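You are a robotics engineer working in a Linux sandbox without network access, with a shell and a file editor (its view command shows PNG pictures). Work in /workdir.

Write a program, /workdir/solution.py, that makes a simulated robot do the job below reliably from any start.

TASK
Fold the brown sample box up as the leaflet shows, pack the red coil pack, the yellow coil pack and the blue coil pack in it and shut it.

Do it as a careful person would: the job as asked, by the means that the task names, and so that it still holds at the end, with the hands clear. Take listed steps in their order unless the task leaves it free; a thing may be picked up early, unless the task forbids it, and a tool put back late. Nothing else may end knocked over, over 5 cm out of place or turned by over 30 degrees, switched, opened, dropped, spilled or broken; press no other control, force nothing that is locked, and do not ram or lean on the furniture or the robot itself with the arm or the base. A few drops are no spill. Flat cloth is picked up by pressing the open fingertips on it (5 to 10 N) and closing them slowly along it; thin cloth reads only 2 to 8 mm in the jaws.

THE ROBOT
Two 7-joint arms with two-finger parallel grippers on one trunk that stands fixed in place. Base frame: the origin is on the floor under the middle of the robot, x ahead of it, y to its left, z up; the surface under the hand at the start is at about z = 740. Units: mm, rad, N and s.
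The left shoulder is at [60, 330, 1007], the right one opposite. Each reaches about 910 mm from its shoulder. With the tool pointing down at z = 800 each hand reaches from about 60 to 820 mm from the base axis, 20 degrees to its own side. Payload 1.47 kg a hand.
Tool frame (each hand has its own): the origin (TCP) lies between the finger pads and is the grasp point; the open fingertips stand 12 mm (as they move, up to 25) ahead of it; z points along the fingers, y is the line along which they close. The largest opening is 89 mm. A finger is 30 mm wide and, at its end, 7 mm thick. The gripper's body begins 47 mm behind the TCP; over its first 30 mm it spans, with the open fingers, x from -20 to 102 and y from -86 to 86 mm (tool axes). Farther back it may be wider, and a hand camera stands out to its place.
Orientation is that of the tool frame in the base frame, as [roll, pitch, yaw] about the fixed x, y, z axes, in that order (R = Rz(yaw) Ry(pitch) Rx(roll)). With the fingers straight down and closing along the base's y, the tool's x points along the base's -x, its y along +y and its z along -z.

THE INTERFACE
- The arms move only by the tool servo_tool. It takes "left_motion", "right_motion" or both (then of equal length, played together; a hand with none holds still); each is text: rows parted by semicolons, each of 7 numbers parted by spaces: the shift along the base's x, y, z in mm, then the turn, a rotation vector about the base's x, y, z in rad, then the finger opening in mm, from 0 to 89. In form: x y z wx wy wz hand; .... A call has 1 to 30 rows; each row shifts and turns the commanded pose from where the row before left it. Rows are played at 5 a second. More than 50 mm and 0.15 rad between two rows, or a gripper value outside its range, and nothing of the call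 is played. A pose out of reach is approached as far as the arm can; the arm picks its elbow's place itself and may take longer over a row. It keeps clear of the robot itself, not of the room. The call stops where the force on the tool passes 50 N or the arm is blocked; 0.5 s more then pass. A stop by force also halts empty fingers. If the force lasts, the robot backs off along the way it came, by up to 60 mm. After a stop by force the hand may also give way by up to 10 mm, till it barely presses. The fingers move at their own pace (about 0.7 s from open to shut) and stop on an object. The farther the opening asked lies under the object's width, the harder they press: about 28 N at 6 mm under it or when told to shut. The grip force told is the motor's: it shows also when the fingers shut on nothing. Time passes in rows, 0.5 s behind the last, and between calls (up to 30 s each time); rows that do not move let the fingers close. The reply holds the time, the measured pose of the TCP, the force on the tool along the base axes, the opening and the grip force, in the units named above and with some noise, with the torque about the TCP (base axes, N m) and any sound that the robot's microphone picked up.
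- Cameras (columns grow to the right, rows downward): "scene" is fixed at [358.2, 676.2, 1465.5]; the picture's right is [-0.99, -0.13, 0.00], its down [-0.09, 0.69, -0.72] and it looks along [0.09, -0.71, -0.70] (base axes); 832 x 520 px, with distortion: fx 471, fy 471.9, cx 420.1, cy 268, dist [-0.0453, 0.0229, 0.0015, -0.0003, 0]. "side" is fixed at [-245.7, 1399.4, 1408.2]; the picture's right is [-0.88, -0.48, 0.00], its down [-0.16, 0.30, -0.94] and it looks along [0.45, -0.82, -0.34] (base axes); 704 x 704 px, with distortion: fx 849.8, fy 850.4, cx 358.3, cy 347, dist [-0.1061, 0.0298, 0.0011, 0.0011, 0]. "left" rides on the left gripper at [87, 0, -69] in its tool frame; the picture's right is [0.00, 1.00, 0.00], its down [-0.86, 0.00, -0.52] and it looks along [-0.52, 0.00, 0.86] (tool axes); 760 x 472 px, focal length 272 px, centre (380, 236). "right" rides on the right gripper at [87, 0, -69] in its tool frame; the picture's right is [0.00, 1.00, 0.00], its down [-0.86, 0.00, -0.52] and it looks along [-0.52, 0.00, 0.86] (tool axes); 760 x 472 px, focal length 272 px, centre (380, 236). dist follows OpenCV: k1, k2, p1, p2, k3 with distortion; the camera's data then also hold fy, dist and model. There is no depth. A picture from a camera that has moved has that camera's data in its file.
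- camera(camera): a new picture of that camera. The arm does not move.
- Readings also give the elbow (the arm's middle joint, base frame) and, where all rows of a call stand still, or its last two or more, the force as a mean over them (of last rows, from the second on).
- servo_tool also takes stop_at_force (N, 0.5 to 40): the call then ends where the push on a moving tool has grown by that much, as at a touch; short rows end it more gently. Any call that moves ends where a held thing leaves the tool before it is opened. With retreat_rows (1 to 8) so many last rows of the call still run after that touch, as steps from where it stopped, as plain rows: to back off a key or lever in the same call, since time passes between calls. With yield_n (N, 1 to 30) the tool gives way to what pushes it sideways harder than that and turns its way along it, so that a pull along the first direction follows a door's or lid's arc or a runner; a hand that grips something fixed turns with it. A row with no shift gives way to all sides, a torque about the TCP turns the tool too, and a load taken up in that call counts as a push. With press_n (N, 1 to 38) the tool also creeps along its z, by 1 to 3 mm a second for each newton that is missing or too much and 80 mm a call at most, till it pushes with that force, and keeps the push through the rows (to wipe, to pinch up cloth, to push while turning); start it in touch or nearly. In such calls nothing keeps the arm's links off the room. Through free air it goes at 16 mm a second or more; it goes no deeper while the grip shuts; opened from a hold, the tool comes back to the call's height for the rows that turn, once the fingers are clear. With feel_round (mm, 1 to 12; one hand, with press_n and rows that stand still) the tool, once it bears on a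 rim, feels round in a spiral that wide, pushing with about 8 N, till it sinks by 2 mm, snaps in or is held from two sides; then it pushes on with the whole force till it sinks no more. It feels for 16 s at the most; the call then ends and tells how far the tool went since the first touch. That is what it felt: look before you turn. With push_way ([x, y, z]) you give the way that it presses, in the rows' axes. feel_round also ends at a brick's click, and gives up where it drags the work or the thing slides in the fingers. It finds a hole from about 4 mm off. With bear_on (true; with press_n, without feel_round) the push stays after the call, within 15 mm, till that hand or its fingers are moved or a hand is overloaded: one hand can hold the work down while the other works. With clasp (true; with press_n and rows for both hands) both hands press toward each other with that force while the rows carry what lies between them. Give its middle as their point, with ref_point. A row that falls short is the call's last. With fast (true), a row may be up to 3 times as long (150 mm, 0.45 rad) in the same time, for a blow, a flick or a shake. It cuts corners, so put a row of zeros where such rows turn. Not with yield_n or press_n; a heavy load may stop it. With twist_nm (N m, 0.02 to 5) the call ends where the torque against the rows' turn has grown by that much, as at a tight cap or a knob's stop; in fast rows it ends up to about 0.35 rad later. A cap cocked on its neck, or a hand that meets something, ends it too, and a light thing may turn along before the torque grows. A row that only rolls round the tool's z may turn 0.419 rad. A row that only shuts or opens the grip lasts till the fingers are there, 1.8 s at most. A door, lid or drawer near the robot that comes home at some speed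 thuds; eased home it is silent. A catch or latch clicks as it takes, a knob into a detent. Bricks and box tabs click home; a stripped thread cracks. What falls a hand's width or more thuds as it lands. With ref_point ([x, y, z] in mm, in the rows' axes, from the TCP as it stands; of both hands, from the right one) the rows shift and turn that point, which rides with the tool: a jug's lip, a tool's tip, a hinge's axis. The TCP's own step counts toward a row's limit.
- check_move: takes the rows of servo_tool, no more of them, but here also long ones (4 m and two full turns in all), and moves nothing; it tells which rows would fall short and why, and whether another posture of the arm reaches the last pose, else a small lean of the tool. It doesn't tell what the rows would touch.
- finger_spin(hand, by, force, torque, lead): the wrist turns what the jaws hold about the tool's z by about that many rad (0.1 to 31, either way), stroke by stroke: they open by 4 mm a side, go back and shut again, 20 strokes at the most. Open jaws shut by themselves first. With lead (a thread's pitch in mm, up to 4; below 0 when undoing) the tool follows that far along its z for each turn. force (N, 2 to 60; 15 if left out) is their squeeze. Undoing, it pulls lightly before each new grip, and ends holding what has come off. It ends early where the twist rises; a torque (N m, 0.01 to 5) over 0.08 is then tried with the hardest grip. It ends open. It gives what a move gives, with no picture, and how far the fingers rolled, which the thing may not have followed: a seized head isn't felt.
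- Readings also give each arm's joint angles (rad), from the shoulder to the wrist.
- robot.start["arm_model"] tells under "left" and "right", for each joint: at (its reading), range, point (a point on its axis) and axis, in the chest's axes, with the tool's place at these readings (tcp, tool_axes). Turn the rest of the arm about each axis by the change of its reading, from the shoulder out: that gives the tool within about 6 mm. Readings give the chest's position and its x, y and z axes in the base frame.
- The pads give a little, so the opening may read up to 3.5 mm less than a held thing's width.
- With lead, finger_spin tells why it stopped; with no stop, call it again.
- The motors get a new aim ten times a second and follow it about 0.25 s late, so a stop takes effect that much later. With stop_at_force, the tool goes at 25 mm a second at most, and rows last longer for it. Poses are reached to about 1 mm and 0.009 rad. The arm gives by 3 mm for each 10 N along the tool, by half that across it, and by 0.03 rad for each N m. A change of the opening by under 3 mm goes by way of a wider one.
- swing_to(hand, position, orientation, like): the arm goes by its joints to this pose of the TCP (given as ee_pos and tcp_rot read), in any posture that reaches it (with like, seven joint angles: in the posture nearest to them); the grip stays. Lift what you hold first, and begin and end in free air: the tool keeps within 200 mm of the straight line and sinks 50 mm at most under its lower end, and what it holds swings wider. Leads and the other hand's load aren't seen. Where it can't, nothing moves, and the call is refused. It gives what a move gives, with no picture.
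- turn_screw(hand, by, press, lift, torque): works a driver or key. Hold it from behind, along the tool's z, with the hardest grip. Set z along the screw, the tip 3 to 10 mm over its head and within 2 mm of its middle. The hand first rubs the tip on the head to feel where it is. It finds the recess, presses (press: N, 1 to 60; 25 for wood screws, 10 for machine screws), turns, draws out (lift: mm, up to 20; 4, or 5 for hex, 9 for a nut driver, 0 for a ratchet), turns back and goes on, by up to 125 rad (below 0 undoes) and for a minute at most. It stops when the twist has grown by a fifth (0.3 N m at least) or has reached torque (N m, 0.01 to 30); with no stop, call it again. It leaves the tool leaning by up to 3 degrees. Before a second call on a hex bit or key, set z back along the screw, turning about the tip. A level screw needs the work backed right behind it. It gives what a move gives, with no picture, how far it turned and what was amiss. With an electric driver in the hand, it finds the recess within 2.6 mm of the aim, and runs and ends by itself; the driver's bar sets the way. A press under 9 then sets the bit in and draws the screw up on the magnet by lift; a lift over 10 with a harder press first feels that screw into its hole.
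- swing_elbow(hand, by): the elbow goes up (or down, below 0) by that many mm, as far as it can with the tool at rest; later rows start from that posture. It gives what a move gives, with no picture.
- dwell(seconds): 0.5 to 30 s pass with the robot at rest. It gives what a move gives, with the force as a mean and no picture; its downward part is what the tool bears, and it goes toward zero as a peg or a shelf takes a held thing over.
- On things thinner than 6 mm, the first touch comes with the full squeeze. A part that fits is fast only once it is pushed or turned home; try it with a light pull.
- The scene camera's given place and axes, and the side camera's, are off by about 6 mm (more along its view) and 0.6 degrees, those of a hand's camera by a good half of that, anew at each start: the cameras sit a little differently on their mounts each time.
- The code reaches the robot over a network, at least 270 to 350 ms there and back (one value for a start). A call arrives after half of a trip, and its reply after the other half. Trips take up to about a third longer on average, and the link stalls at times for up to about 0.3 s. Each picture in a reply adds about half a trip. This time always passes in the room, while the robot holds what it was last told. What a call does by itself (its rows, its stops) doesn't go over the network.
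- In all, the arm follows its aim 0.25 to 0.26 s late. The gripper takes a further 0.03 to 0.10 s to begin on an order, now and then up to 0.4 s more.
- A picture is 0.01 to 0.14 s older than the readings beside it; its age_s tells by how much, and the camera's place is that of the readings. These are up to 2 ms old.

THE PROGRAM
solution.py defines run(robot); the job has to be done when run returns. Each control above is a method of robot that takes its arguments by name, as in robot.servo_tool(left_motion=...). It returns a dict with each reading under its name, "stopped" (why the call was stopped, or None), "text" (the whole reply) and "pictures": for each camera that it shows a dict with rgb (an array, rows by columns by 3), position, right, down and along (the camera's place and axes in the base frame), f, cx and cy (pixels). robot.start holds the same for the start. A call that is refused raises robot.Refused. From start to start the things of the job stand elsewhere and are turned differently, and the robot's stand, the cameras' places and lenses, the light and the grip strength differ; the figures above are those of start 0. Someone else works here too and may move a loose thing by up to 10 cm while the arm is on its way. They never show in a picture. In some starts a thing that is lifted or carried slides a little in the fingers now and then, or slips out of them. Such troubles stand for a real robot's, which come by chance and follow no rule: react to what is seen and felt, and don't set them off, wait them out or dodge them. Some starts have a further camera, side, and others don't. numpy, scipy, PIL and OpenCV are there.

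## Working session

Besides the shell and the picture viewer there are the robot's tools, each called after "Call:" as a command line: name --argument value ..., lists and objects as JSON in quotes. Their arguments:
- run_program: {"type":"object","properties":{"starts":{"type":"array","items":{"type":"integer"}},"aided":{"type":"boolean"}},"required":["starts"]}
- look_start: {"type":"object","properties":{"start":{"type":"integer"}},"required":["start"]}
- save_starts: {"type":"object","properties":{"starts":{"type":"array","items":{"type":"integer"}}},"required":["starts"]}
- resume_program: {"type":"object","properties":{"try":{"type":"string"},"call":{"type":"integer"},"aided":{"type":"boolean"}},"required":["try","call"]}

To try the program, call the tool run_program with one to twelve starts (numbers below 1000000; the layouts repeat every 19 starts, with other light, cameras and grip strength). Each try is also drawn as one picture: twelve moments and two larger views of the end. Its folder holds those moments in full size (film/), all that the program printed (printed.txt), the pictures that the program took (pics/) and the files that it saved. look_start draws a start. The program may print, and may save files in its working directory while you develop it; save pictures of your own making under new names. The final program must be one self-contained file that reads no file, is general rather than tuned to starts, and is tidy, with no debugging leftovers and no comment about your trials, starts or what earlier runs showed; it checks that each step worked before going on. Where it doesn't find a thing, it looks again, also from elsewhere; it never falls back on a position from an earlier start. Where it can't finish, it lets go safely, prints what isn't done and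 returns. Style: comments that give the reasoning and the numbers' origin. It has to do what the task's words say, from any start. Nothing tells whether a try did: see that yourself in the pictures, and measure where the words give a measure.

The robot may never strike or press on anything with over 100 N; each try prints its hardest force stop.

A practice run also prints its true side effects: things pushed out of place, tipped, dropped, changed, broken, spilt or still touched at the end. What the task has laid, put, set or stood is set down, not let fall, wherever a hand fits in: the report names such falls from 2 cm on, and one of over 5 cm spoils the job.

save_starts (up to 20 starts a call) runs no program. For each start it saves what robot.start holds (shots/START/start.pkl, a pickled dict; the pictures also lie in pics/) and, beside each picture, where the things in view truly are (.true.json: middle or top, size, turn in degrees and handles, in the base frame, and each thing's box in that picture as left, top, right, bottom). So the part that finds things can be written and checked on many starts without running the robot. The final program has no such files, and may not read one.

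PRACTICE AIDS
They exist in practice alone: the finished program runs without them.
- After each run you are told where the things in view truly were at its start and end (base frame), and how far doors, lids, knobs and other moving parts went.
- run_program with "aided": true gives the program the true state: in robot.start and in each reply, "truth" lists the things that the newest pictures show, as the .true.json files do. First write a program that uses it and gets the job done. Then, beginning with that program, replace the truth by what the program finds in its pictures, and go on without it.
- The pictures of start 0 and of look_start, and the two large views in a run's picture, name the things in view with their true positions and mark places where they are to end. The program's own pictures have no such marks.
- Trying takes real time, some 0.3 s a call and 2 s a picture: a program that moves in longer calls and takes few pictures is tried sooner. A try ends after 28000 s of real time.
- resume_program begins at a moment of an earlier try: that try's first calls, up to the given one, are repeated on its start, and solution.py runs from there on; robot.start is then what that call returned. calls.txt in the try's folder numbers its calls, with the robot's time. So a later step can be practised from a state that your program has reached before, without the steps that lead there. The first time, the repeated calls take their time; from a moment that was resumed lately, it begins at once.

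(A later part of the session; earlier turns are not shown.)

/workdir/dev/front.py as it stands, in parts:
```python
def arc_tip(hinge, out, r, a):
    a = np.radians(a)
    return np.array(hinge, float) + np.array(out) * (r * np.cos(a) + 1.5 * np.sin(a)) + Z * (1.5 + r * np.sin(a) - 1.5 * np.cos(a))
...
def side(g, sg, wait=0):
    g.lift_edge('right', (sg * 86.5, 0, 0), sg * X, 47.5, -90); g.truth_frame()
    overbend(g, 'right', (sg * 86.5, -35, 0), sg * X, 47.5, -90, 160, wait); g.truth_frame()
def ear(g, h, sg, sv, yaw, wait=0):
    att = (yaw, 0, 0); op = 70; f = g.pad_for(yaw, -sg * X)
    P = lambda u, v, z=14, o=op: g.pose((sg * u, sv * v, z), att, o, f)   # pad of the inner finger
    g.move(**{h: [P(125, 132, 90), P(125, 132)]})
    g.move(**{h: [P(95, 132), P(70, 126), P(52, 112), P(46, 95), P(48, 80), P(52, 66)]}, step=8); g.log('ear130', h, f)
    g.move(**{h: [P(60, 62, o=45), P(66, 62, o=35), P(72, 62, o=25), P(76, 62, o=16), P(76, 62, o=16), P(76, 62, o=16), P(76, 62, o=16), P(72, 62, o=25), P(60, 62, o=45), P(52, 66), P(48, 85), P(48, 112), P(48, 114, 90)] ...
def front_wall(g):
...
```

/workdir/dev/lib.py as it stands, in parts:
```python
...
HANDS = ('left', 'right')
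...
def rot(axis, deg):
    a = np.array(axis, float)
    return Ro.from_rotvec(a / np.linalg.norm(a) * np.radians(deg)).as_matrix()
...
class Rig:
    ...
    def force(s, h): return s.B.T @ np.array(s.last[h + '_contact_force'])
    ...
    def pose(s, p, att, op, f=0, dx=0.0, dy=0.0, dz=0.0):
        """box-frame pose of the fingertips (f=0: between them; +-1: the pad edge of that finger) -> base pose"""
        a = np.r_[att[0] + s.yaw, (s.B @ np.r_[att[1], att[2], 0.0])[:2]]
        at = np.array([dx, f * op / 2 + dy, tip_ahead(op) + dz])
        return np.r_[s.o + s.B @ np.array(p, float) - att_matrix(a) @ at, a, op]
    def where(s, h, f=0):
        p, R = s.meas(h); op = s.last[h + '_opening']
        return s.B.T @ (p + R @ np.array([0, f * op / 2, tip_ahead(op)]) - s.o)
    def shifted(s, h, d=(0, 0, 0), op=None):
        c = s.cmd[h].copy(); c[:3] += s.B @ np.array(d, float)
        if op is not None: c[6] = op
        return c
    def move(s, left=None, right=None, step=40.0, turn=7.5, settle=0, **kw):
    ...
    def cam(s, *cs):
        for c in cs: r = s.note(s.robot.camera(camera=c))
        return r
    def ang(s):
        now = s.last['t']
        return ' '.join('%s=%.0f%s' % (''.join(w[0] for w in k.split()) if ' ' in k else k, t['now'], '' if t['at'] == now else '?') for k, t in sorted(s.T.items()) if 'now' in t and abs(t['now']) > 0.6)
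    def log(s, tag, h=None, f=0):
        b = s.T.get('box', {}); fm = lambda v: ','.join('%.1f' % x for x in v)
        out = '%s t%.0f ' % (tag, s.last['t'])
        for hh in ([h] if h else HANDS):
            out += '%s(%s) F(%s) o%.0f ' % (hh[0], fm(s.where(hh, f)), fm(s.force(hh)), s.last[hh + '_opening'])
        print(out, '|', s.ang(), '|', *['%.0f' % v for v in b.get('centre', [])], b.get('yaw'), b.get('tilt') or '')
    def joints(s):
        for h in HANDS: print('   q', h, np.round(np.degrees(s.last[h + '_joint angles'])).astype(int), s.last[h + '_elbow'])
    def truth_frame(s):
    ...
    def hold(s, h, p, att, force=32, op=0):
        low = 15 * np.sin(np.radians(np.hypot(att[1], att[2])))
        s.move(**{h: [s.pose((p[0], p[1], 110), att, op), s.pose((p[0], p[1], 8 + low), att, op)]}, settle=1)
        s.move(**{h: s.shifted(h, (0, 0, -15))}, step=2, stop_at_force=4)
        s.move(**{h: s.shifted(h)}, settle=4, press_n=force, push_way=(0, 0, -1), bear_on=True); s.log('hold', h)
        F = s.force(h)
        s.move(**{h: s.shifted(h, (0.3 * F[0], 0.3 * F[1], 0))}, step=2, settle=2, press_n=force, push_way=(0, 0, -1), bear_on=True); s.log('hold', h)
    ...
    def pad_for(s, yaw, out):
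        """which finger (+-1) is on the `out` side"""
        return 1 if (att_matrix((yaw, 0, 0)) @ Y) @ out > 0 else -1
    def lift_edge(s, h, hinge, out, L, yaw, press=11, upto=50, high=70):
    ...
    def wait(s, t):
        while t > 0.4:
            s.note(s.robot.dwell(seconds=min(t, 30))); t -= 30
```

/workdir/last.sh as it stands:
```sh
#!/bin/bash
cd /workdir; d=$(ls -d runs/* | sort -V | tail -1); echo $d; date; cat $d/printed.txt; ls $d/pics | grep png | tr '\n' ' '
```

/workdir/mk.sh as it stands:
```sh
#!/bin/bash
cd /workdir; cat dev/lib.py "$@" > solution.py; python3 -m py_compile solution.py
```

Call:
run_program --starts '[0]' --aided true

```text
start 0: the program ran to its end; ended at 245 s after 90 calls; force stops 0; side effects: sample box is still touched; picture: runs/018_start0/film.png
truly, at the start (base frame, mm): brown sample box middle [401.0, 12.0, 741.0], turned -7.0 degrees; red coil pack middle [563.0, -335.0, 757.0], turned 69.0 degrees; brown sample box inside top [401.0, 13.0, 743.0], turned -7.0 degrees; yellow coil pack middle [503.0, -308.0, 757.0], turned 64.0 degrees; blue coil pack middle [442.0, -282.0, 757.0], turned 68.0 degrees; sample board middle [503.0, -308.0, 743.0], turned 67.0 degrees; brown sample box back wall middle [415.0, 126.0, 741.0], turned to -0.0 degrees (shut 90.0, open 0.0); brown sample box left side middle [291.0, 25.0, 741.0], turned to 0.0 degrees (shut 90.0, open 0.0); brown sample box right side middle [511.0, -2.0, 741.0], turned to 0.0 degrees (shut 90.0, open 0.0); brown sample box left back ear middle [305.0, 140.0, 741.0], turned to 0.0 degrees (shut 90.0, open 0.0); brown sample box front wall middle [386.0, -103.0, 741.0], turned to -0.0 degrees (shut 90.0, open 0.0); brown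 sample box right back ear middle [525.0, 112.0, 741.0], turned to 0.0 degrees (shut 90.0, open 0.0); brown sample box wall top middle [383.0, -131.0, 741.0], turned to -0.0 degrees (shut 90.0, open 0.0); brown sample box left front ear middle [277.0, -91.0, 741.0], turned to -0.0 degrees (shut 90.0, open 0.0); brown sample box right front ear middle [496.0, -119.0, 741.0], turned to -0.0 degrees (shut 90.0, open 0.0); brown sample box inner wall middle [380.0, -157.0, 741.0], turned to 0.0 degrees (shut 90.0, open 0.0)
truly, at the end (base frame, mm): brown sample box middle [406.0, 11.0, 741.0], turned -7.0 degrees; red coil pack middle [563.0, -335.0, 757.0], turned 69.0 degrees; brown sample box inside top [407.0, 13.0, 743.0], turned -7.0 degrees; yellow coil pack middle [503.0, -308.0, 757.0], turned 64.0 degrees; blue coil pack middle [442.0, -282.0, 757.0], turned 68.0 degrees; brown sample box back wall middle [420.0, 126.0, 742.0], turned to 0.5 degrees (shut 90.0, open 0.0); brown sample box inner wall middle [392.0, -106.0, 809.0], turned to 27.4 degrees (shut 90.0, open 0.0); brown sample box wall top middle [392.0, -110.0, 783.0], turned to 22.7 degrees (shut 90.0, open 0.0); brown sample box right back ear middle [512.0, 114.0, 765.0], turned to -9.9 degrees (shut 90.0, open 0.0); brown sample box left back ear middle [324.0, 136.0, 765.0], turned to -19.2 degrees (shut 90.0, open 0.0); brown sample box front wall middle [394.0, -94.0, 761.0], turned to 52.0 degrees (shut 90.0, open 0.0); brown sample box right side middle [494.0, 1.0, 766.0], turned to 85.7 degrees (shut 90.0, open 0.0); brown sample box left side middle [319.0, 22.0, 766.0], turned to 87.0 degrees (shut 90.0, open 0.0); brown sample box left front ear middle [338.0, -70.0, 767.0], turned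 to 87.7 degrees (shut 90.0, open 0.0); brown sample box right front ear middle [455.0, -85.0, 768.0], turned to 87.3 degrees (shut 90.0, open 0.0); brown sample box lid middle [433.0, 236.0, 742.0], turned to -0.5 degrees (shut 90.0, open 0.0)
truly, parts that move: brown sample box back wall turns from 90 (shut) to 0 (open) degrees: -0 at the start, -0 to 0.5 on the way, 0.5 at the end; brown sample box left side turns from 90 (shut) to 0 (open) degrees: 0 at the start, 0 to 149.8 on the way, 87 at the end; brown sample box right side turns from 90 (shut) to 0 (open) degrees: 0 at the start, 0 to 144.9 on the way, 85.7 at the end; brown sample box left back ear turns from 90 (shut) to 0 (open) degrees: 0 at the start, -41 to 0.2 on the way, -19.2 at the end; brown sample box front wall turns from 90 (shut) to 0 (open) degrees: -0 at the start, -0 to 91.2 on the way, 52 at the end; brown sample box right back ear turns from 90 (shut) to 0 (open) degrees: 0 at the start, -24.3 to 0.1 on the way, -9.9 at the end; brown sample box wall top turns from 90 (shut) to 0 (open) degrees: -0 at the start, -0 to 62.5 on the way, 22.7 at the end; brown sample box left front ear turns from 90 (shut) to 0 (open) degrees: -0 at the start, -41 to 137.8 on the way, 87.7 at the end
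9.9,109.7) F(0.1,0.1,0.2) o89  | fw=44 iw=1 lbe=-19 lfe=88 ls=86 rbe=-10 rfe=87 rs=83 wt=9 | 406 11 741 -7.0 
A0 t193 r 33.2 gap -0.5 F -1.5 -0.2 o50 fw=84 iw=3 lbe=-19 lfe=89 ls=86 rbe=-10 rfe=89 rs=83 wt=12
A25 t195 r 33.4 gap -0.6 F -1.8 -0.9 o50 fw=91 iw=6 lbe=-19 lfe=90 ls=86 rbe=-10 rfe=91 rs=83 wt=17
A50 t197 r 33.8 gap -1.5 F -2.4 1.9 o50 fw=91 iw=12 lbe=-19 lfe=99 ls=86 rbe=-10 rfe=94 rs=83 wt=35
A70 t199 r 34.2 gap -1.0 F -2.6 3.2 o50 fw=91 iw=12 lbe=-19 lfe=102 ls=86 rbe=-10 rfe=98 rs=83 wt=54
A85 t201 r 34.5 gap -0.9 F -2.8 5.0 o51 fw=91 iw=20 lbe=-19 lfe=103 ls=85 rbe=-10 rfe=99 rs=84 wt=62
A100 t203 r 35.1 gap 0.1 F -3.5 7.3 o51 fw=91 iw=37 lbe=-19 lfe=101 ls=86 rbe=-10 rfe=98 rs=85 wt=61
A110 t204 r 36.5 gap 0.9 F -1.6 6.7 o51 fw=91 iw=51 lbe=-19 lfe=99 ls=86 rbe=-10 rfe=97 rs=85 wt=57
held t210 r 37.2 gap 1.3 F -0.5 3.6 o50 fw=91 iw=51 lbe=-19 lfe=99 ls=87 rbe=-10 rfe=96 rs=86 wt=60
free t214 r 72.1 gap 48.2 F -0.3 0.9 o50 fw=49 iw=27 lbe=-19 lfe=88 ls=87 rbe=-10 rfe=87 rs=86 wt=32
B t216 r 26.4 gap 28.8 F -0.4 -0.3 o89 fw=49 iw=27 lbe=-19 lfe=88 ls=87 rbe=-10 rfe=87 rs=86 wt=32
B0 t219 r 51.7 gap -13.9 F 0.3 -0.3 o89 fw=52 iw=27 lbe=-19 lfe=88 ls=87 rbe=-10 rfe=87 rs=86 wt=33
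B25 t221 r 55.3 gap -30.1 F -0.2 -0.7 o89 fw=52 iw=27 lbe=-19 lfe=88 ls=87 rbe=-10 rfe=87 rs=86 wt=33
B50 t224 r 51.4 gap -47.2 F 0.5 0.0 o89 fw=52 iw=27 lbe=-19 lfe=88 ls=87 rbe=-10 rfe=87 rs=86 wt=33
B70 t226 r 44.2 gap -58.8 F 0.2 0.0 o89 fw=52 iw=27 lbe=-19 lfe=88 ls=87 rbe=-10 rfe=87 rs=86 wt=33
B90 t228 r 31.7 gap -66.2 F -1.0 0.2 o89 fw=52 iw=27 lbe=-19 lfe=88 ls=87 rbe=-10 rfe=87 rs=86 wt=33
B105 t230 r 22.3 gap -70.5 F -0.1 0.2 o80 fw=52 iw=27 lbe=-19 lfe=88 ls=87 rbe=-10 rfe=87 rs=86 wt=33
B120 t232 r 15.4 gap -66.1 F 1.2 -0.3 o65 fw=57 iw=27 lbe=-19 lfe=88 ls=87 rbe=-10 rfe=87 rs=86 wt=33
B135 t234 r 9.7 gap -55.9 F -1.2 0.4 o50 fw=72 iw=27 lbe=-19 lfe=88 ls=87 rbe=-10 rfe=87 rs=86 wt=32
B150 t236 r -3.2 gap -48.8 F -2.4 0.7 o35 fw=82 iw=26 lbe=-19 lfe=89 ls=87 rbe=-10 rfe=88 rs=86 wt=27
B165 t238 r -16.0 gap -38.5 F -5.2 13.4 o27 fw=89 iw=32 lbe=-19 lfe=90 ls=87 rbe=-10 rfe=90 rs=86 wt=3
pinch t239 r -17.1 gap -36.6 F -2.6 15.0 o25 fw=88 iw=31 lbe=-19 lfe=89 ls=87 rbe=-10 rfe=89 rs=86 wt=3
free t244 r 72.3 gap -42.5 F -0.7 -0.4 o40 fw=52 iw=27 lbe=-19 lfe=88 ls=87 rbe=-10 rfe=87 rs=86 wt=23
end t244 l(1.4,60.4,9.2) F(-1.2,2.4,33.4) o0 r(-1.5,-87.8,108.3) F(0.2,-0.7,-0.4) o40  | fw=52 iw=27 lbe=-19 lfe=88 ls=87 rbe=-10 rfe=87 rs=86 wt=23 | 406 11 741 -7.0
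```

```bash
cd /workdir && ./last.sh | cut -c1-200 | grep -v -e edge -e 'let go' -e hold
```

```text
runs/018_start0
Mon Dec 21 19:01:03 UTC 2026
 first t26 r(132.7,-3.4,9.6) F(10.7,2.3,-3.3) o89  | rs=11 | 400 11 741 -7.0 
 lifted t30 r(95.0,-2.3,35.2) F(0.8,-0.0,-0.2) o89  | rs=11 | 400 11 741 -8.0 
SLIPPED
 first t40 r(129.8,-0.6,11.6) F(8.5,1.4,0.3) o89  | rs=25 | 400 11 741 -8.0 
 lifted t44 r(103.6,-0.6,36.5) F(5.1,0.5,0.8) o88  | rs=69 | 400 11 741 -8.0 
over t62 r(57.9,-34.7,22.9) F(3.5,-1.4,10.0) o90  | rbe=-24 rfe=-24 rs=145 | 400 11 741 -8.0 
free t64 r(121.1,-34.7,90.5) F(-0.2,0.3,1.4) o89  | rbe=-10 rfe=-10 rs=86 | 400 11 741 -8.0 
 first t72 r(-131.2,-1.5,7.5) F(-8.8,-1.6,-2.1) o89  | ls=8 rbe=-10 rfe=-10? rs=86 | 402 11 741 -8.0 
 lifted t76 r(-82.3,-0.2,36.7) F(0.7,-0.3,0.4) o89  | ls=6 rbe=-10 rfe=-10 rs=86 | 404 10 741 -7.0 
SLIPPED
 first t86 r(-131.6,-0.0,8.0) F(-10.3,-1.9,-1.0) o89  | ls=15 rbe=-10 rfe=-10? rs=86 | 405 11 741 -7.0 
 lifted t90 r(-111.1,-0.3,35.9) F(-6.4,-0.8,2.1) o89  | ls=57 rbe=-10 rfe=-10? rs=86 | 406 11 741 -7.0 
over t107 r(-53.7,-33.7,20.6) F(-3.5,-1.5,10.4) o89  | lbe=-41 lfe=-41 ls=150 rbe=-10 rfe=-10 rs=86 | 406 11 741 -7.0 
free t110 r(-121.8,-35.2,89.0) F(1.3,-0.5,-0.5) o89  | lbe=-19 lfe=-19 ls=88 rbe=-10 rfe=-10? rs=86 | 406 11 741 -7.0 
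ear130 t119 r(52.2,-65.5,14.8) F(-0.4,0.8,0.6) o70  | lbe=-19 lfe=-19? ls=88 rbe=-10 rfe=139 rs=84 | 406 11 741 -7.0 
free t125 r(48.2,-113.7,90.4) F(-0.2,-0.3,-0.3) o70  | lbe=-19 lfe=-19? ls=88 rbe=-10 rfe=87 rs=83 | 406 11 741 -7.0 
ear130 t132 r(-51.0,-66.0,14.8) F(0.2,0.1,0.4) o70  | lbe=-19 lfe=138 ls=88 rbe=-10 rfe=87 rs=83 | 406 11 741 -7.0 
free t138 r(-47.0,-114.5,90.5) F(-0.2,0.6,0.3) o70  | lbe=-19 lfe=88 ls=86 rbe=-10 rfe=87 rs=83 | 406 11 741 -7.0 
 first t150 r(0.5,-191.7,10.0) F(0.6,-9.5,0.5) o89  | fw=2 iw=4 lbe=-19 lfe=88 ls=86 rbe=-10 rfe=87 rs=83 wt=4 | 406 11 741 -7.0 
 lifted t156 r(0.9,-137.9,70.4) F(-0.5,0.1,-0.1) o89  | fw=2 iw=-2 lbe=-19 lfe=88 ls=86 rbe=-10 rfe=87 rs=83 wt=2 | 406 11 741 -7.0 
SLIPPED
 first t165 r(-0.4,-191.2,8.7) F(1.7,-9.8,0.5) o89  | fw=4 iw=1 lbe=-19 lfe=88 ls=86 rbe=-10 rfe=87 rs=83 wt=6 | 406 11 741 -7.0 
 lifted t171 r(-0.5,-151.4,70.8) F(0.5,-3.6,1.0) o89  | fw=33 iw=13 lbe=-19 lfe=88 ls=86 rbe=-10 rfe=87 rs=83 wt=24 | 406 11 741 -7.0 
up t180 r(0.5,-93.8,83.3) F(-0.1,-1.3,0.9) o89  | fw=80 iw=6 lbe=-19 lfe=88 ls=86 rbe=-10 rfe=88 rs=83 wt=16 | 406 11 741 -7.0 
free t188 r(-0.7,-199.9,109.7) F(0.1,0.1,0.2) o89  | fw=44 iw=1 lbe=-19 lfe=88 ls=86 rbe=-10 rfe=87 rs=83 wt=9 | 406 11 741 -7.0 
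A0 t193 r 33.2 gap -0.5 F -1.5 -0.2 o50 fw=84 iw=3 lbe=-19 lfe=89 ls=86 rbe=-10 rfe=89 rs=83 wt=12
A25 t195 r 33.4 gap -0.6 F -1.8 -0.9 o50 fw=91 iw=6 lbe=-19 lfe=90 ls=86 rbe=-10 rfe=91 rs=83 wt=17
A50 t197 r 33.8 gap -1.5 F -2.4 1.9 o50 fw=91 iw=12 lbe=-19 lfe=99 ls=86 rbe=-10 rfe=94 rs=83 wt=35
A70 t199 r 34.2 gap -1.0 F -2.6 3.2 o50 fw=91 iw=12 lbe=-19 lfe=102 ls=86 rbe=-10 rfe=98 rs=83 wt=54
A85 t201 r 34.5 gap -0.9 F -2.8 5.0 o51 fw=91 iw=20 lbe=-19 lfe=103 ls=85 rbe=-10 rfe=99 rs=84 wt=62
A100 t203 r 35.1 gap 0.1 F -3.5 7.3 o51 fw=91 iw=37 lbe=-19 lfe=101 ls=86 rbe=-10 rfe=98 rs=85 wt=61
A110 t204 r 36.5 gap 0.9 F -1.6 6.7 o51 fw=91 iw=51 lbe=-19 lfe=99 ls=86 rbe=-10 rfe=97 rs=85 wt=57
held t210 r 37.2 gap 1.3 F -0.5 3.6 o50 fw=91 iw=51 lbe=-19 lfe=99 ls=87 rbe=-10 rfe=96 rs=86 wt=60
free t214 r 72.1 gap 48.2 F -0.3 0.9 o50 fw=49 iw=27 lbe=-19 lfe=88 ls=87 rbe=-10 rfe=87 rs=86 wt=32
B t216 r 26.4 gap 28.8 F -0.4 -0.3 o89 fw=49 iw=27 lbe=-19 lfe=88 ls=87 rbe=-10 rfe=87 rs=86 wt=32
B0 t219 r 51.7 gap -13.9 F 0.3 -0.3 o89 fw=52 iw=27 lbe=-19 lfe=88 ls=87 rbe=-10 rfe=87 rs=86 wt=33
B25 t221 r 55.3 gap -30.1 F -0.2 -0.7 o89 fw=52 iw=27 lbe=-19 lfe=88 ls=87 rbe=-10 rfe=87 rs=86 wt=33
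B50 t224 r 51.4 gap -47.2 F 0.5 0.0 o89 fw=52 iw=27 lbe=-19 lfe=88 ls=87 rbe=-10 rfe=87 rs=86 wt=33
B70 t226 r 44.2 gap -58.8 F 0.2 0.0 o89 fw=52 iw=27 lbe=-19 lfe=88 ls=87 rbe=-10 rfe=87 rs=86 wt=33
B90 t228 r 31.7 gap -66.2 F -1.0 0.2 o89 fw=52 iw=27 lbe=-19 lfe=88 ls=87 rbe=-10 rfe=87 rs=86 wt=33
B105 t230 r 22.3 gap -70.5 F -0.1 0.2 o80 fw=52 iw=27 lbe=-19 lfe=88 ls=87 rbe=-10 rfe=87 rs=86 wt=33
B120 t232 r 15.4 gap -66.1 F 1.2 -0.3 o65 fw=57 iw=27 lbe=-19 lfe=88 ls=87 rbe=-10 rfe=87 rs=86 wt=33
B135 t234 r 9.7 gap -55.9 F -1.2 0.4 o50 fw=72 iw=27 lbe=-19 lfe=88 ls=87 rbe=-10 rfe=87 rs=86 wt=32
B150 t236 r -3.2 gap -48.8 F -2.4 0.7 o35 fw=82 iw=26 lbe=-19 lfe=89 ls=87 rbe=-10 rfe=88 rs=86 wt=27
B165 t238 r -16.0 gap -38.5 F -5.2 13.4 o27 fw=89 iw=32 lbe=-19 lfe=90 ls=87 rbe=-10 rfe=90 rs=86 wt=3
pinch t239 r -17.1 gap -36.6 F -2.6 15.0 o25 fw=88 iw=31 lbe=-19 lfe=89 ls=87 rbe=-10 rfe=89 rs=86 wt=3
free t244 r 72.3 gap -42.5 F -0.7 -0.4 o40 fw=52 iw=27 lbe=-19 lfe=88 ls=87 rbe=-10 rfe=87 rs=86 wt=23
end t244 l(1.4,60.4,9.2) F(-1.2,2.4,33.4) o0 r(-1.5,-87.8,108.3) F(0.2,-0.7,-0.4) o40  | fw=52 iw=27 lbe=-19 lfe=88 ls=87 rbe=-10 rfe=87 rs=86 wt=23 | 406 11 741 -7.0 
000_left.png 000_right.png 000_scene.png 000_side.png 009_right.png 067_right.png 096_right.png 107_right.png 117_right.png 118_scene.png 
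```

```bash
cd /workdir
cat > dev/e5.py <<'E'
def drag(g, goal):
    L = ((0, 240), (90, 0, 0)); R = ((0, -30), (-90, 0, -15))
    P = lambda s, z: g.pose((*s[0], z + 15 * np.sin(np.radians(np.hypot(*s[1][1:])))), s[1], 0)
    g.move(left=[P(L, 200), P(L, 10)], right=[P(R, 200), P(R, 10)], settle=1)
    for h in HANDS: g.move(**{h: g.shifted(h, (0, 0, -15))}, step=2, stop_at_force=4)
    g.log('touch')
    g.move(left=g.shifted('left', (0, 0, -2)), right=g.shifted('right', (0, 0, -2)), settle=2); g.log('press')
    start = np.r_[g.o[:2], g.yaw]; held = {h: (g.B.T @ (g.cmd[h][:3] - g.o), g.cmd[h].copy()) for h in HANDS}; way = {h: [] for h in HANDS}
    for k in np.linspace(0, 1, 13)[1:]:
        x, y, yaw = start + k * (np.array(goal) - start)
        for h, (p, c) in held.items():
            way[h].append(np.r_[np.array([x, y, 740]) + rot(Z, yaw) @ p, c[3] + yaw - start[2], rot(Z, yaw - start[2])[:2, :2] @ c[4:6], 0])
    g.move(**{h: w[:6] for h, w in way.items()}, step=12); g.log('half')
    g.move(**{h: w[6:] for h, w in way.items()}, step=12, settle=2); g.truth_frame(); g.log('dragged')
    g.move(left=g.shifted('left', (0, 0, 120)), right=g.shifted('right', (0, 0, 120)), step=25); g.cam('right', 'left'); g.truth_frame(); print(g.o, g.yaw); g.joints()
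def wall_state(g):
    fw, wt, iw = (g.T[k]['now'] for k in ('front wall', 'wall top', 'inner wall'))
    d = lambda a: np.array([0, -np.cos(np.radians(a)), np.sin(np.radians(a))])
    c2 = np.array([0, -91.8, 1.5]) + 48.2 * d(fw) + 7 * d(fw + wt)
    return c2, d(fw + wt + iw), d(fw + wt + iw - 90)
def rlog(g, tag, f):
    c2, e, n = wall_state(g); p = g.where('right', f) - c2; F = g.force('right')
    print(tag, 't%.0f' % g.last['t'], 'r %.1f gap %.1f F %.1f %.1f o%.0f' % (p @ e, p @ n - 1.5, F[1], F[2], g.last['right_opening']), ' '.join(a for a in g.ang().split() if 'be=' not in a))
def on_wall(th, r, wt=None):
    d = lambda a: np.array([0, np.sin(np.radians(a)), np.cos(np.radians(a))])
    if wt is None: wt = min(max(th - 13, th * 0.6), 65)
    return np.array([0, -90.8, 49.7]) + 7 * d(wt) + r * d(th) + 1.5 * d(th - 90)
def roll3(g):
    h = 'right'; fo = g.pad_for(0, -Y); fi = -fo
    P = lambda p, o, l=0, f=fo: g.pose(p, (0, 0, l), o, f)
    def S(th):   # shut fingers
        n = np.array([0, -np.cos(np.radians(th)), np.sin(np.radians(th))])
        pts = [np.array([0, s * a, b]) for s in (1, -1) for a, b in ((5.5, 0), (14, 9))]
        return g.pose(on_wall(th, 32) - min(pts, key=lambda q: q @ n), (0, 0, 0), 0)
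    g.move(right=[P((0, -190, 120), 0), P((0, -190, 55), 0)])
    g.move(right=[P((0, -165, 58), 0), P((0, -135, 72), 0), S(0)], step=10, settle=1); rlog(g, 'A0', fo)
    for ths in ((15, 30, 45), (60, 75, 90), (100, 110), (120, 130), (140,)):
        g.move(right=[S(t) for t in ths], step=6, settle=1); rlog(g, 'A%d' % ths[-1], fo)
    g.wait(5); rlog(g, 'held', fo)
    g.move(right=[S(t) for t in (120, 100, 80, 60)] + [P((0, -90, 120), 0)], step=15, settle=1); rlog(g, 'free', fo)
    g.move(right=[P((0, -160, 90), 89, -35), P((0, -145, 28), 89, -35)], settle=1); rlog(g, 'B', fi)
    g.move(right=[P((0, -115, 36), 89, -35), P((0, -93.5, 42), 89, -35)], step=8, settle=1); rlog(g, 'Bup', fi); g.cam('right')
    g.move(right=[P((0, -93.5, 42), o, -35) for o in (80, 70, 60, 50)], settle=2); rlog(g, 'Bon', fi)
    for th, l in ((80, -28), (95, -20), (110, -12), (125, -6), (140, -3), (155, 0), (170, 0)):
        p = on_wall(th, 33, 70); o = (p[1] + 93.5) / np.cos(np.radians(l))
        g.move(right=P(p, o, l, fi), step=4, turn=4, settle=1); rlog(g, 'B%d' % th, fi)
    r = g.move(right=P((0, -88.5, 18), 0, 0, fi), step=5, settle=4); rlog(g, 'pinch', fi)
    g.move(right=g.pose((0, -88.5, 18), (0, 0, 0), 40), step=10, settle=3); rlog(g, 'open', fi); g.move(right=g.pose((0, -88.5, 110), (0, 0, 0), 40)); rlog(g, 'free', fi)
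    g.move(right=g.pose((0, -88.5, 60), (90, 0, 0), 0), settle=1)
    g.move(right=g.shifted(h, (0, 0, -16)), step=1.5, stop_at_force=20); rlog(g, 'top', fi); g.log('top', h)
    g.move(right=g.shifted(h, (0, 0, 70)), settle=1); rlog(g, 'free', fi)
def flat_fold(g, h, H, out, L, yaw, upto, wait, op=30):
    H = np.array(H, float); att = (yaw, 0, 0); f = g.pad_for(yaw, out); r = L - 10
    g.lift_edge(h, H, out, L, yaw); g.truth_frame()
    P = lambda p, a=att: g.pose(p, a, op, f); a3 = (yaw, *(3 * out[:2]))
    g.move(**{h: [P(H + out * (L + 14) + Z * 45, a3), P(H + out * (L + 14) + Z * 45, a3)]}, settle=2)
    g.move(**{h: P(H + out * (L + 60) + Z * 45, a3)})
    g.move(**{h: P(H + out * (L + 10) + Z * 3, a3)}, step=20)
def fold2(g, h, H, out, L, yaw, upto, wait):
    H = np.array(H, float); att = (yaw, 0, 0); f = g.pad_for(yaw, out); r = L - 10; a3 = (yaw, *(3 * out[:2]))
    g.lift_edge(h, H, out, L, yaw); g.truth_frame()
    P = lambda p, a=att, op=89: g.pose(p, a, op, f)
    g.move(**{h: P(H + out * (L + 10) + Z * 3, a3)}, step=20)
    way = [P(H + out * (L * np.cos(np.radians(a)) + 1.5) + Z * max(3, L * np.sin(np.radians(a)) - 10), a3 if a < 35 else att, o) for a, o in ((16, 89), (30, 89), (42, 80), (55, 70), (70, 55), (90, 40))]
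    arc = [P(arc_tip(H, out, r, a), op=40) for a in np.linspace(90, upto, 9)[1:]]
    g.move(**{h: way + arc}, step=8, settle=1); g.wait(wait); g.log('over', h, f)
    g.move(**{h: arc[::-1][1::2] + [P(H + out * 15 + Z * r, op=40), P(H + out * 15 + Z * 90, op=40)]}, step=20); g.log('free', h, f)
def run(robot):
    g = Rig(robot); g.truth_frame(); lid_test = g.o[0] > 500
    drag(g, (395, 195, 0))
    if lid_test:
        g.move(left=g.pose((0, 330, 200), (90, 0, 0), 89), right=g.pose((0, 150, 200), (-90, 0, -25), 0))
        g.hold('right', (0, 185), (-90, 0, -25)); g.cam('left'); g.joints()
        fold2(g, 'left', (82, 262, 0), X, 39, 90, 165, 6); g.joints()
        fold2(g, 'left', (-82, 262, 0), -X, 39, 90, 150, 6); g.joints()
        g.move(left=g.pose((0, 330, 150), (0, 0, 0), 89)); g.cam('left')
        fold2(g, 'left', (0, 312.3, 0), Y, 36.7, 0, 178, 8); g.joints()
        g.move(left=g.pose((0, 330, 200), (0, 0, 0), 89)); g.cam('left', 'scene'); g.log('end'); return
    g.move(left=g.pose((0, 50, 200), (90, 0, 25), 0), right=g.pose((100, -10, 200), (-90, 0, 0), 89))
    g.hold('left', (0, 60), (90, 0, 28)); g.cam('right')
    side(g, 1, 8); g.joints(); side(g, -1, 8); g.joints()
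    ear(g, 'right', 1, -1, -90); ear(g, 'right', -1, -1, -90)
    g.move(right=g.pose((0, -120, 150), (0, 0, 0), 89)); g.cam('right'); g.truth_frame()
    front_wall(g); roll3(g)
    g.cam('right', 'scene'); g.log('end')
E
sed -i 's/47.5, -90, 160, wait)/47.5, -90, 157, wait)/' dev/front.py
cat > show.sh <<'E'
#!/bin/bash
# print the last N runs
for d in $(ls -d runs/* | tail -${1:-1}); do echo "== $d"; cut -c1-${W:-190} $d/printed.txt | grep -v -E "${2:-^ edge|^ let go|^hold|^ first}"; done; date
E
chmod +x show.sh; ./mk.sh dev/front.py dev/e5.py
```

```text
(no output)
```

Call:
run_program --starts '[0,10]' --aided true

```text
start 0: the program crashed; ended at 202 s after 73 calls; force stops 0; side effects: sample box is still touched; picture: runs/019_start0/film.png
truly, at the start (base frame, mm): brown sample box middle [401.0, 12.0, 741.0], turned -7.0 degrees; red coil pack middle [563.0, -335.0, 757.0], turned 69.0 degrees; brown sample box inside top [401.0, 13.0, 743.0], turned -7.0 degrees; yellow coil pack middle [503.0, -308.0, 757.0], turned 64.0 degrees; blue coil pack middle [442.0, -282.0, 757.0], turned 68.0 degrees; sample board middle [503.0, -308.0, 743.0], turned 67.0 degrees; brown sample box back wall middle [415.0, 126.0, 741.0], turned to -0.0 degrees (shut 90.0, open 0.0); brown sample box left side middle [291.0, 25.0, 741.0], turned to 0.0 degrees (shut 90.0, open 0.0); brown sample box right side middle [511.0, -2.0, 741.0], turned to 0.0 degrees (shut 90.0, open 0.0); brown sample box left back ear middle [305.0, 140.0, 741.0], turned to 0.0 degrees (shut 90.0, open 0.0); brown sample box front wall middle [386.0, -103.0, 741.0], turned to -0.0 degrees (shut 90.0, open 0.0); brown sample box right back ear middle [525.0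, 112.0, 741.0], turned to 0.0 degrees (shut 90.0, open 0.0); brown sample box wall top middle [383.0, -131.0, 741.0], turned to -0.0 degrees (shut 90.0, open 0.0); brown sample box left front ear middle [277.0, -91.0, 741.0], turned to -0.0 degrees (shut 90.0, open 0.0); brown sample box right front ear middle [496.0, -119.0, 741.0], turned to -0.0 degrees (shut 90.0, open 0.0); brown sample box inner wall middle [380.0, -157.0, 741.0], turned to 0.0 degrees (shut 90.0, open 0.0)
truly, at the end (base frame, mm): brown sample box middle [414.0, 128.0, 741.0], turned -4.0 degrees; red coil pack middle [563.0, -335.0, 757.0], turned 69.0 degrees; brown sample box inside top [414.0, 129.0, 743.0], turned -4.0 degrees; yellow coil pack middle [503.0, -308.0, 757.0], turned 64.0 degrees; blue coil pack middle [442.0, -282.0, 757.0], turned 68.0 degrees; brown sample box inner wall middle [402.0, -30.0, 781.0], turned to 1.3 degrees (shut 90.0, open 0.0); brown sample box wall top middle [403.0, -10.0, 763.0], turned to 17.7 degrees (shut 90.0, open 0.0); brown sample box front wall middle [405.0, 14.0, 751.0], turned to 23.2 degrees (shut 90.0, open 0.0); brown sample box back wall middle [423.0, 243.0, 742.0], turned to 0.4 degrees (shut 90.0, open 0.0); brown sample box left front ear middle [347.0, 43.0, 768.0], turned to 87.0 degrees (shut 90.0, open 0.0); brown sample box right front ear middle [468.0, 34.0, 769.0], turned to 87.1 degrees (shut 90.0, open 0.0); brown sample box right back ear middle [512.0, 236.0, 765.0], turned to -0.5 degrees (shut 90.0, open 0.0); brown sample box left back ear middle [328.0, 249.0, 765.0], turned to -12.6 degrees (shut 90.0, open 0.0); brown sample box left side middle [325.0, 134.0, 765.0], turned to 84.1 degrees (shut 90.0, open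 0.0); brown sample box right side middle [503.0, 121.0, 765.0], turned to 82.1 degrees (shut 90.0, open 0.0); brown sample box lid middle [431.0, 353.0, 742.0], turned to -0.5 degrees (shut 90.0, open 0.0)
truly, parts that move: brown sample box back wall turns from 90 (shut) to 0 (open) degrees: -0 at the start, -0 to 0.5 on the way, 0.4 at the end; brown sample box left side turns from 90 (shut) to 0 (open) degrees: 0 at the start, 0 to 146.5 on the way, 84.1 at the end; brown sample box right side turns from 90 (shut) to 0 (open) degrees: 0 at the start, 0 to 141.6 on the way, 82.1 at the end; brown sample box left back ear turns from 90 (shut) to 0 (open) degrees: 0 at the start, -27.9 to 0.2 on the way, -12.6 at the end; brown sample box front wall turns from 90 (shut) to 0 (open) degrees: -0 at the start, -0 to 56.3 on the way, 23.2 at the end; brown sample box right back ear turns from 90 (shut) to 0 (open) degrees: 0 at the start, -14.6 to 0.2 on the way, -0.5 at the end; brown sample box wall top turns from 90 (shut) to 0 (open) degrees: -0 at the start, -0 to 40 on the way, 17.7 at the end; brown sample box left front ear turns from 90 (shut) to 0 (open) degrees: -0 at the start, -27.9 to 138.6 on the way, 87 at the end
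 rfe=87 rs=82 | 414 127 741 -4.0 
 edge t151 r(0.9,-192.2,0.3) F(0.1,-4.8,4.3) o89  | lbe=-13 lfe=87 ls=84 rfe=87 rs=82 | 414 127 741 -4.0 
 first t153 r(0.7,-191.3,8.5) F(0.1,-8.7,0.0) o89  | fw=2 iw=3 lbe=-13 lfe=87 ls=84 rfe=87 rs=82 wt=3 | 414 127 741 -4.0 
 lifted t159 r(0.4,-125.6,70.2) F(-0.1,0.5,0.3) o89  | iw=-2 lbe=-13 lfe=87 ls=84 rfe=87 rs=82 wt=3 | 414 127 741 -4.0 
 let go t162 r(0.3,-205.9,78.2) F(0.1,-0.3,-0.3) o89  | iw=-2 lbe=-13 lfe=87 ls=84 rfe=87 rs=82 wt=3 | 414 127 741 -4.0 
SLIPPED
 edge t167 r(0.7,-192.7,0.4) F(-2.1,-5.3,3.6) o89  | iw=-2 lbe=-13 lfe=87 ls=84 rfe=87 rs=82 wt=3 | 414 127 741 -4.0 
 first t169 r(0.6,-191.7,8.8) F(-0.3,-9.6,0.8) o89  | iw=3 lbe=-13 lfe=87 ls=84 rfe=87 rs=82 wt=8 | 414 127 741 -4.0 
 lifted t175 r(0.7,-148.3,70.7) F(-1.0,-3.7,0.9) o89  | fw=25 iw=14 lbe=-13 lfe=87 ls=84 rfe=87 rs=82 wt=40 | 414 127 741 -4.0 
 let go t177 r(0.3,-204.5,78.5) F(-0.4,0.3,-0.3) o89  | fw=6 lbe=-13 lfe=87 ls=84 rfe=87 rs=82 wt=16 | 414 127 741 -4.0 
SLIPPED
 edge t182 r(0.0,-188.6,0.3) F(0.3,-1.0,2.2) o89  | fw=6 lbe=-13 lfe=87 ls=84 rfe=87 rs=82 wt=16 | 414 127 741 -4.0 
 first t184 r(-0.4,-182.7,9.8) F(0.0,-7.0,2.3) o89  | fw=4 iw=5 lbe=-13 lfe=87 ls=84 rfe=87 rs=82 wt=26 | 414 127 741 -4.0 
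 lifted t190 r(-0.5,-120.7,70.5) F(0.2,-1.2,-1.0) o89  | fw=56 iw=6 lbe=-13 lfe=87 ls=84 rfe=87 rs=82 wt=28 | 414 128 741 -4.0 
 let go t193 r(-0.1,-205.8,78.2) F(-0.1,-0.4,0.8) o89  | fw=25 iw=1 lbe=-13 lfe=87 ls=84 rfe=87 rs=82 wt=17 | 414 128 741 -4.0 
SLIPPED
 edge t198 r(-0.5,-189.0,0.4) F(-1.0,-1.6,3.1) o89  | fw=18 iw=1 lbe=-13 lfe=87 ls=84 rfe=87 rs=82 wt=17 | 414 128 741 -4.0 
 first t200 r(-0.3,-169.4,9.9) F(-0.9,-2.3,1.8) o89  | fw=22 iw=3 lbe=-13 lfe=87 ls=84 rfe=87 rs=82 wt=21 | 414 128 741 -4.0 
 let go t202 r(-0.9,-205.2,17.3) F(-0.6,0.4,0.6) o88  | fw=23 iw=1 lbe=-13 lfe=87 ls=84 rfe=87 rs=82 wt=18 | 414 128 741 -4.0 
SLIPPED
Traceback (most recent call last):
  File "solution.py", line 269, in run
    front_wall(g); roll3(g)
    ~~~~~~~~~~^^^
  File "solution.py", line 167, in front_wall
    g.lift_edge(h, H, out, L, 0, press=10, upto=45); g.truth_frame()
    ~~~~~~~~~~~^^^^^^^^^^^^^^^^^^^^^^^^^^^^^^^^^^^^
  File "solution.py", line 137, in lift_edge
    raise RuntimeError('no lift')
RuntimeError: no lift

start 10: the program ran to its end; ended at 134 s after 51 calls; force stops 0; side effects: sample box lid is still touched; picture: runs/019_start10/film.png
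truly, at the start (base frame, mm): brown sample box middle [550.0, 43.0, 741.0], turned 29.0 degrees; red coil pack middle [444.0, -302.0, 757.0], turned -13.0 degrees; brown sample box inside top [549.0, 44.0, 743.0], turned 29.0 degrees; yellow coil pack middle [461.0, -238.0, 757.0], turned -18.0 degrees; blue coil pack middle [478.0, -175.0, 757.0], turned -14.0 degrees; brown sample box back wall middle [493.0, 144.0, 741.0], turned to -0.0 degrees (shut 90.0, open 0.0); brown sample box left back ear middle [397.0, 89.0, 741.0], turned to 0.0 degrees (shut 90.0, open 0.0); brown sample box lid middle [439.0, 240.0, 741.0], turned to 0.0 degrees (shut 90.0, open 0.0); brown sample box left lid wing middle [350.0, 193.0, 741.0], turned to 0.0 degrees (shut 90.0, open 0.0); brown sample box left side middle [454.0, -11.0, 741.0], turned to 0.0 degrees (shut 90.0, open 0.0); brown sample box right back ear middle [590.0, 197.0, 741.0], turned to 0.0 degrees (shut 90.0, open 0.0); brown sample box right lid wing middle [526.0, 292.0, 741.0], turned to 0.0 degrees (shut 90.0, open 0.0); brown sample box lid flap middle [387.0, 332.0, 741.0], turned to 0.0 degrees (shut 90.0, open 0.0); brown sample box right side middle [647.0, 97.0, 741.0], turned to 0.0 degrees (shut 90.0, open 0.0); sample board middle [461.0, -238.0, 743.0], turned -15.0 degrees; brown sample box front wall middle [607.0, -58.0, 741.0], turned to -0.0 degrees (shut 90.0, open 0.0)
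truly, at the end (base frame, mm): brown sample box middle [485.0, 120.0, 742.0], turned 17.0 degrees; red coil pack middle [444.0, -302.0, 757.0], turned -13.0 degrees; brown sample box inside top [484.0, 121.0, 743.0], turned 17.0 degrees; yellow coil pack middle [461.0, -238.0, 757.0], turned -18.0 degrees; blue coil pack middle [478.0, -175.0, 757.0], turned -14.0 degrees; brown sample box lid middle [417.0, 335.0, 741.0], turned to 0.2 degrees (shut 90.0, open 0.0); brown sample box back wall middle [450.0, 230.0, 741.0], turned to -0.2 degrees (shut 90.0, open 0.0); brown sample box left lid wing middle [336.0, 313.0, 760.0], turned to 83.7 degrees (shut 90.0, open 0.0); brown sample box right lid wing middle [512.0, 369.0, 745.0], turned to 10.7 degrees (shut 90.0, open 0.0); brown sample box left back ear middle [345.0, 196.0, 742.0], turned to 0.2 degrees (shut 90.0, open 0.0); brown sample box right back ear middle [556.0, 263.0, 742.0], turned to 0.1 degrees (shut 90.0, open 0.0); brown sample box lid flap middle [392.0, 414.0, 761.0], turned to 103.0 degrees (shut 90.0, open 0.0); brown sample box left side middle [379.0, 86.0, 742.0], turned to 0.2 degrees (shut 90.0, open 0.0); brown sample box right side middle [591.0, 153.0, 742.0], turned to 0.2 degrees (shut 90.0, open 0.0); brown sample box front wall middle [520.0, 9.0, 742.0], turned to 0.0 degrees (shut 90.0, open 0.0); brown sample box left front ear middle [415.0, -26.0, 742.0], turned to 0.0 degrees (shut 90.0, open 0.0)
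truly, parts that move: brown sample box back wall turns from 90 (shut) to 0 (open) degrees: -0 at the start, -0.2 to -0 on the way, -0.2 at the end; brown sample box left back ear turns from 90 (shut) to 0 (open) degrees: 0 at the start, 0 to 0.2 on the way, 0.2 at the end; brown sample box lid turns from 90 (shut) to 0 (open) degrees: 0 at the start, 0 to 0.2 on the way, 0.2 at the end; brown sample box left lid wing turns from 90 (shut) to 0 (open) degrees: 0 at the start, 0 to 142.4 on the way, 83.7 at the end; brown sample box left side turns from 90 (shut) to 0 (open) degrees: 0 at the start, 0 to 0.2 on the way, 0.2 at the end; brown sample box right back ear turns from 90 (shut) to 0 (open) degrees: 0 at the start, 0 to 0.2 on the way, 0.1 at the end; brown sample box right lid wing turns from 90 (shut) to 0 (open) degrees: 0 at the start, 0 to 13.2 on the way, 10.7 at the end; brown sample box lid flap turns from 90 (shut) to 0 (open) degrees: 0 at the start, 0 to 172 on the way, 103 at the end
098587 740.        ] 19.352767529187634
   q left [-16 -16  -2 149  -1  48  73] [26.8, 324.4, 1301.3]
   q right [101  32 -56 106  47  52 113] [69.6, -143.7, 1237.3]
hold t35 r(1.9,185.6,8.8) F(-12.7,-8.0,31.6) o0  |  | 487 120 741 19.0 
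hold t37 r(1.9,185.5,8.9) F(-5.0,-2.4,30.8) o0  |  | 487 120 741 19.0 
   q left [-19 -26   1 144   1  62  91] [-17.8, 301.5, 1292.8]
   q right [ 75  59 -33  73  65  53  89] [152.5, -71.9, 1120.3]
 edge t43 l(123.3,260.5,0.6) F(5.0,-0.4,0.9) o89  |  | 487 120 742 19.0 
 first t46 l(121.7,260.8,9.4) F(10.6,0.6,-3.4) o89  | rlw=13 | 487 120 742 19.0 
 lifted t50 l(64.5,260.3,27.8) F(0.3,0.5,-0.4) o89  | rlw=5 | 487 120 742 20.0 
 let go t52 l(136.2,261.0,27.6) F(-0.1,-0.3,-0.9) o89  | rlw=5 | 487 120 742 20.0 
over t64 l(53.3,261.6,9.9) F(-0.2,-0.3,0.9) o40  | rlw=11 | 487 120 742 20.0 
free t67 l(96.7,260.4,88.5) F(-0.6,0.7,-0.2) o40  | rlw=11 | 487 120 742 20.0 
   q left [-12   0   4 138   0  42 101] [111.0, 339.0, 1300.1]
   q right [ 75  59 -33  73  65  52  89] [152.5, -71.9, 1120.3]
 edge t73 l(-121.1,262.2,-2.3) F(-4.3,-2.8,3.8) o90  | rlw=11 | 487 120 742 20.0 
 first t75 l(-118.4,263.7,3.6) F(-8.5,-0.8,-2.0) o89  | llw=10 rlw=11 | 487 121 742 19.0 
 lifted t79 l(-107.2,264.8,24.8) F(-9.1,3.9,1.8) o89  | llw=43 rlw=11 | 486 121 742 19.0 
 let go t81 l(-127.2,262.5,26.9) F(1.0,0.1,-0.5) o88  | llw=17 rlw=11 | 486 121 742 19.0 
over t94 l(-57.3,261.7,18.5) F(-2.5,-1.1,4.7) o40  | llw=142 rlw=11 | 485 120 742 18.0 
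free t96 l(-97.4,262.1,89.0) F(1.8,-0.4,-0.1) o40  | llw=84 rlw=11 | 485 120 742 18.0 
   q left [-10 -31   7 165   5  45 101] [-43.5, 307.7, 1285.2]
   q right [ 75  59 -33  73  65  52  89] [158.7, -71.2, 1117.6]
 edge t106 l(-1.0,351.0,0.2) F(-1.8,6.0,4.0) o88  | llw=84 rlw=11 | 485 120 742 17.0 
 first t108 l(-1.5,350.4,8.5) F(0.0,11.4,-0.3) o89  | llw=84 lf=12 rlw=11 | 485 120 742 18.0 
 lifted t112 l(-1.3,339.6,28.5) F(-1.6,8.4,3.2) o89  | llw=84 lf=44 rlw=11 | 485 120 742 18.0 
 let go t114 l(-1.1,358.5,27.4) F(-0.8,0.6,-0.6) o88  | llw=84 lf=18 rlw=11 | 485 120 742 18.0 
over t128 l(0.9,286.4,6.1) F(-2.7,3.5,7.0) o41  | llw=84 lf=172 rlw=11 | 485 120 742 17.0 
free t131 l(2.0,327.7,89.7) F(-0.7,0.7,0.2) o40  | llw=84 lf=103 rlw=11 | 485 120 742 17.0 
   q left [  4 -14 -19 151  -6  42   8] [38.7, 349.4, 1301.8]
   q right [ 75  59 -33  73  65  52  89] [158.7, -71.2, 1117.6]
end t133 l(2.3,328.2,198.7) F(0.4,0.3,0.1) o89 r(-0.8,185.0,8.8) F(1.1,-0.8,31.5) o0  | llw=84 lf=103 rlw=11 | 485 120 742 17.0
```

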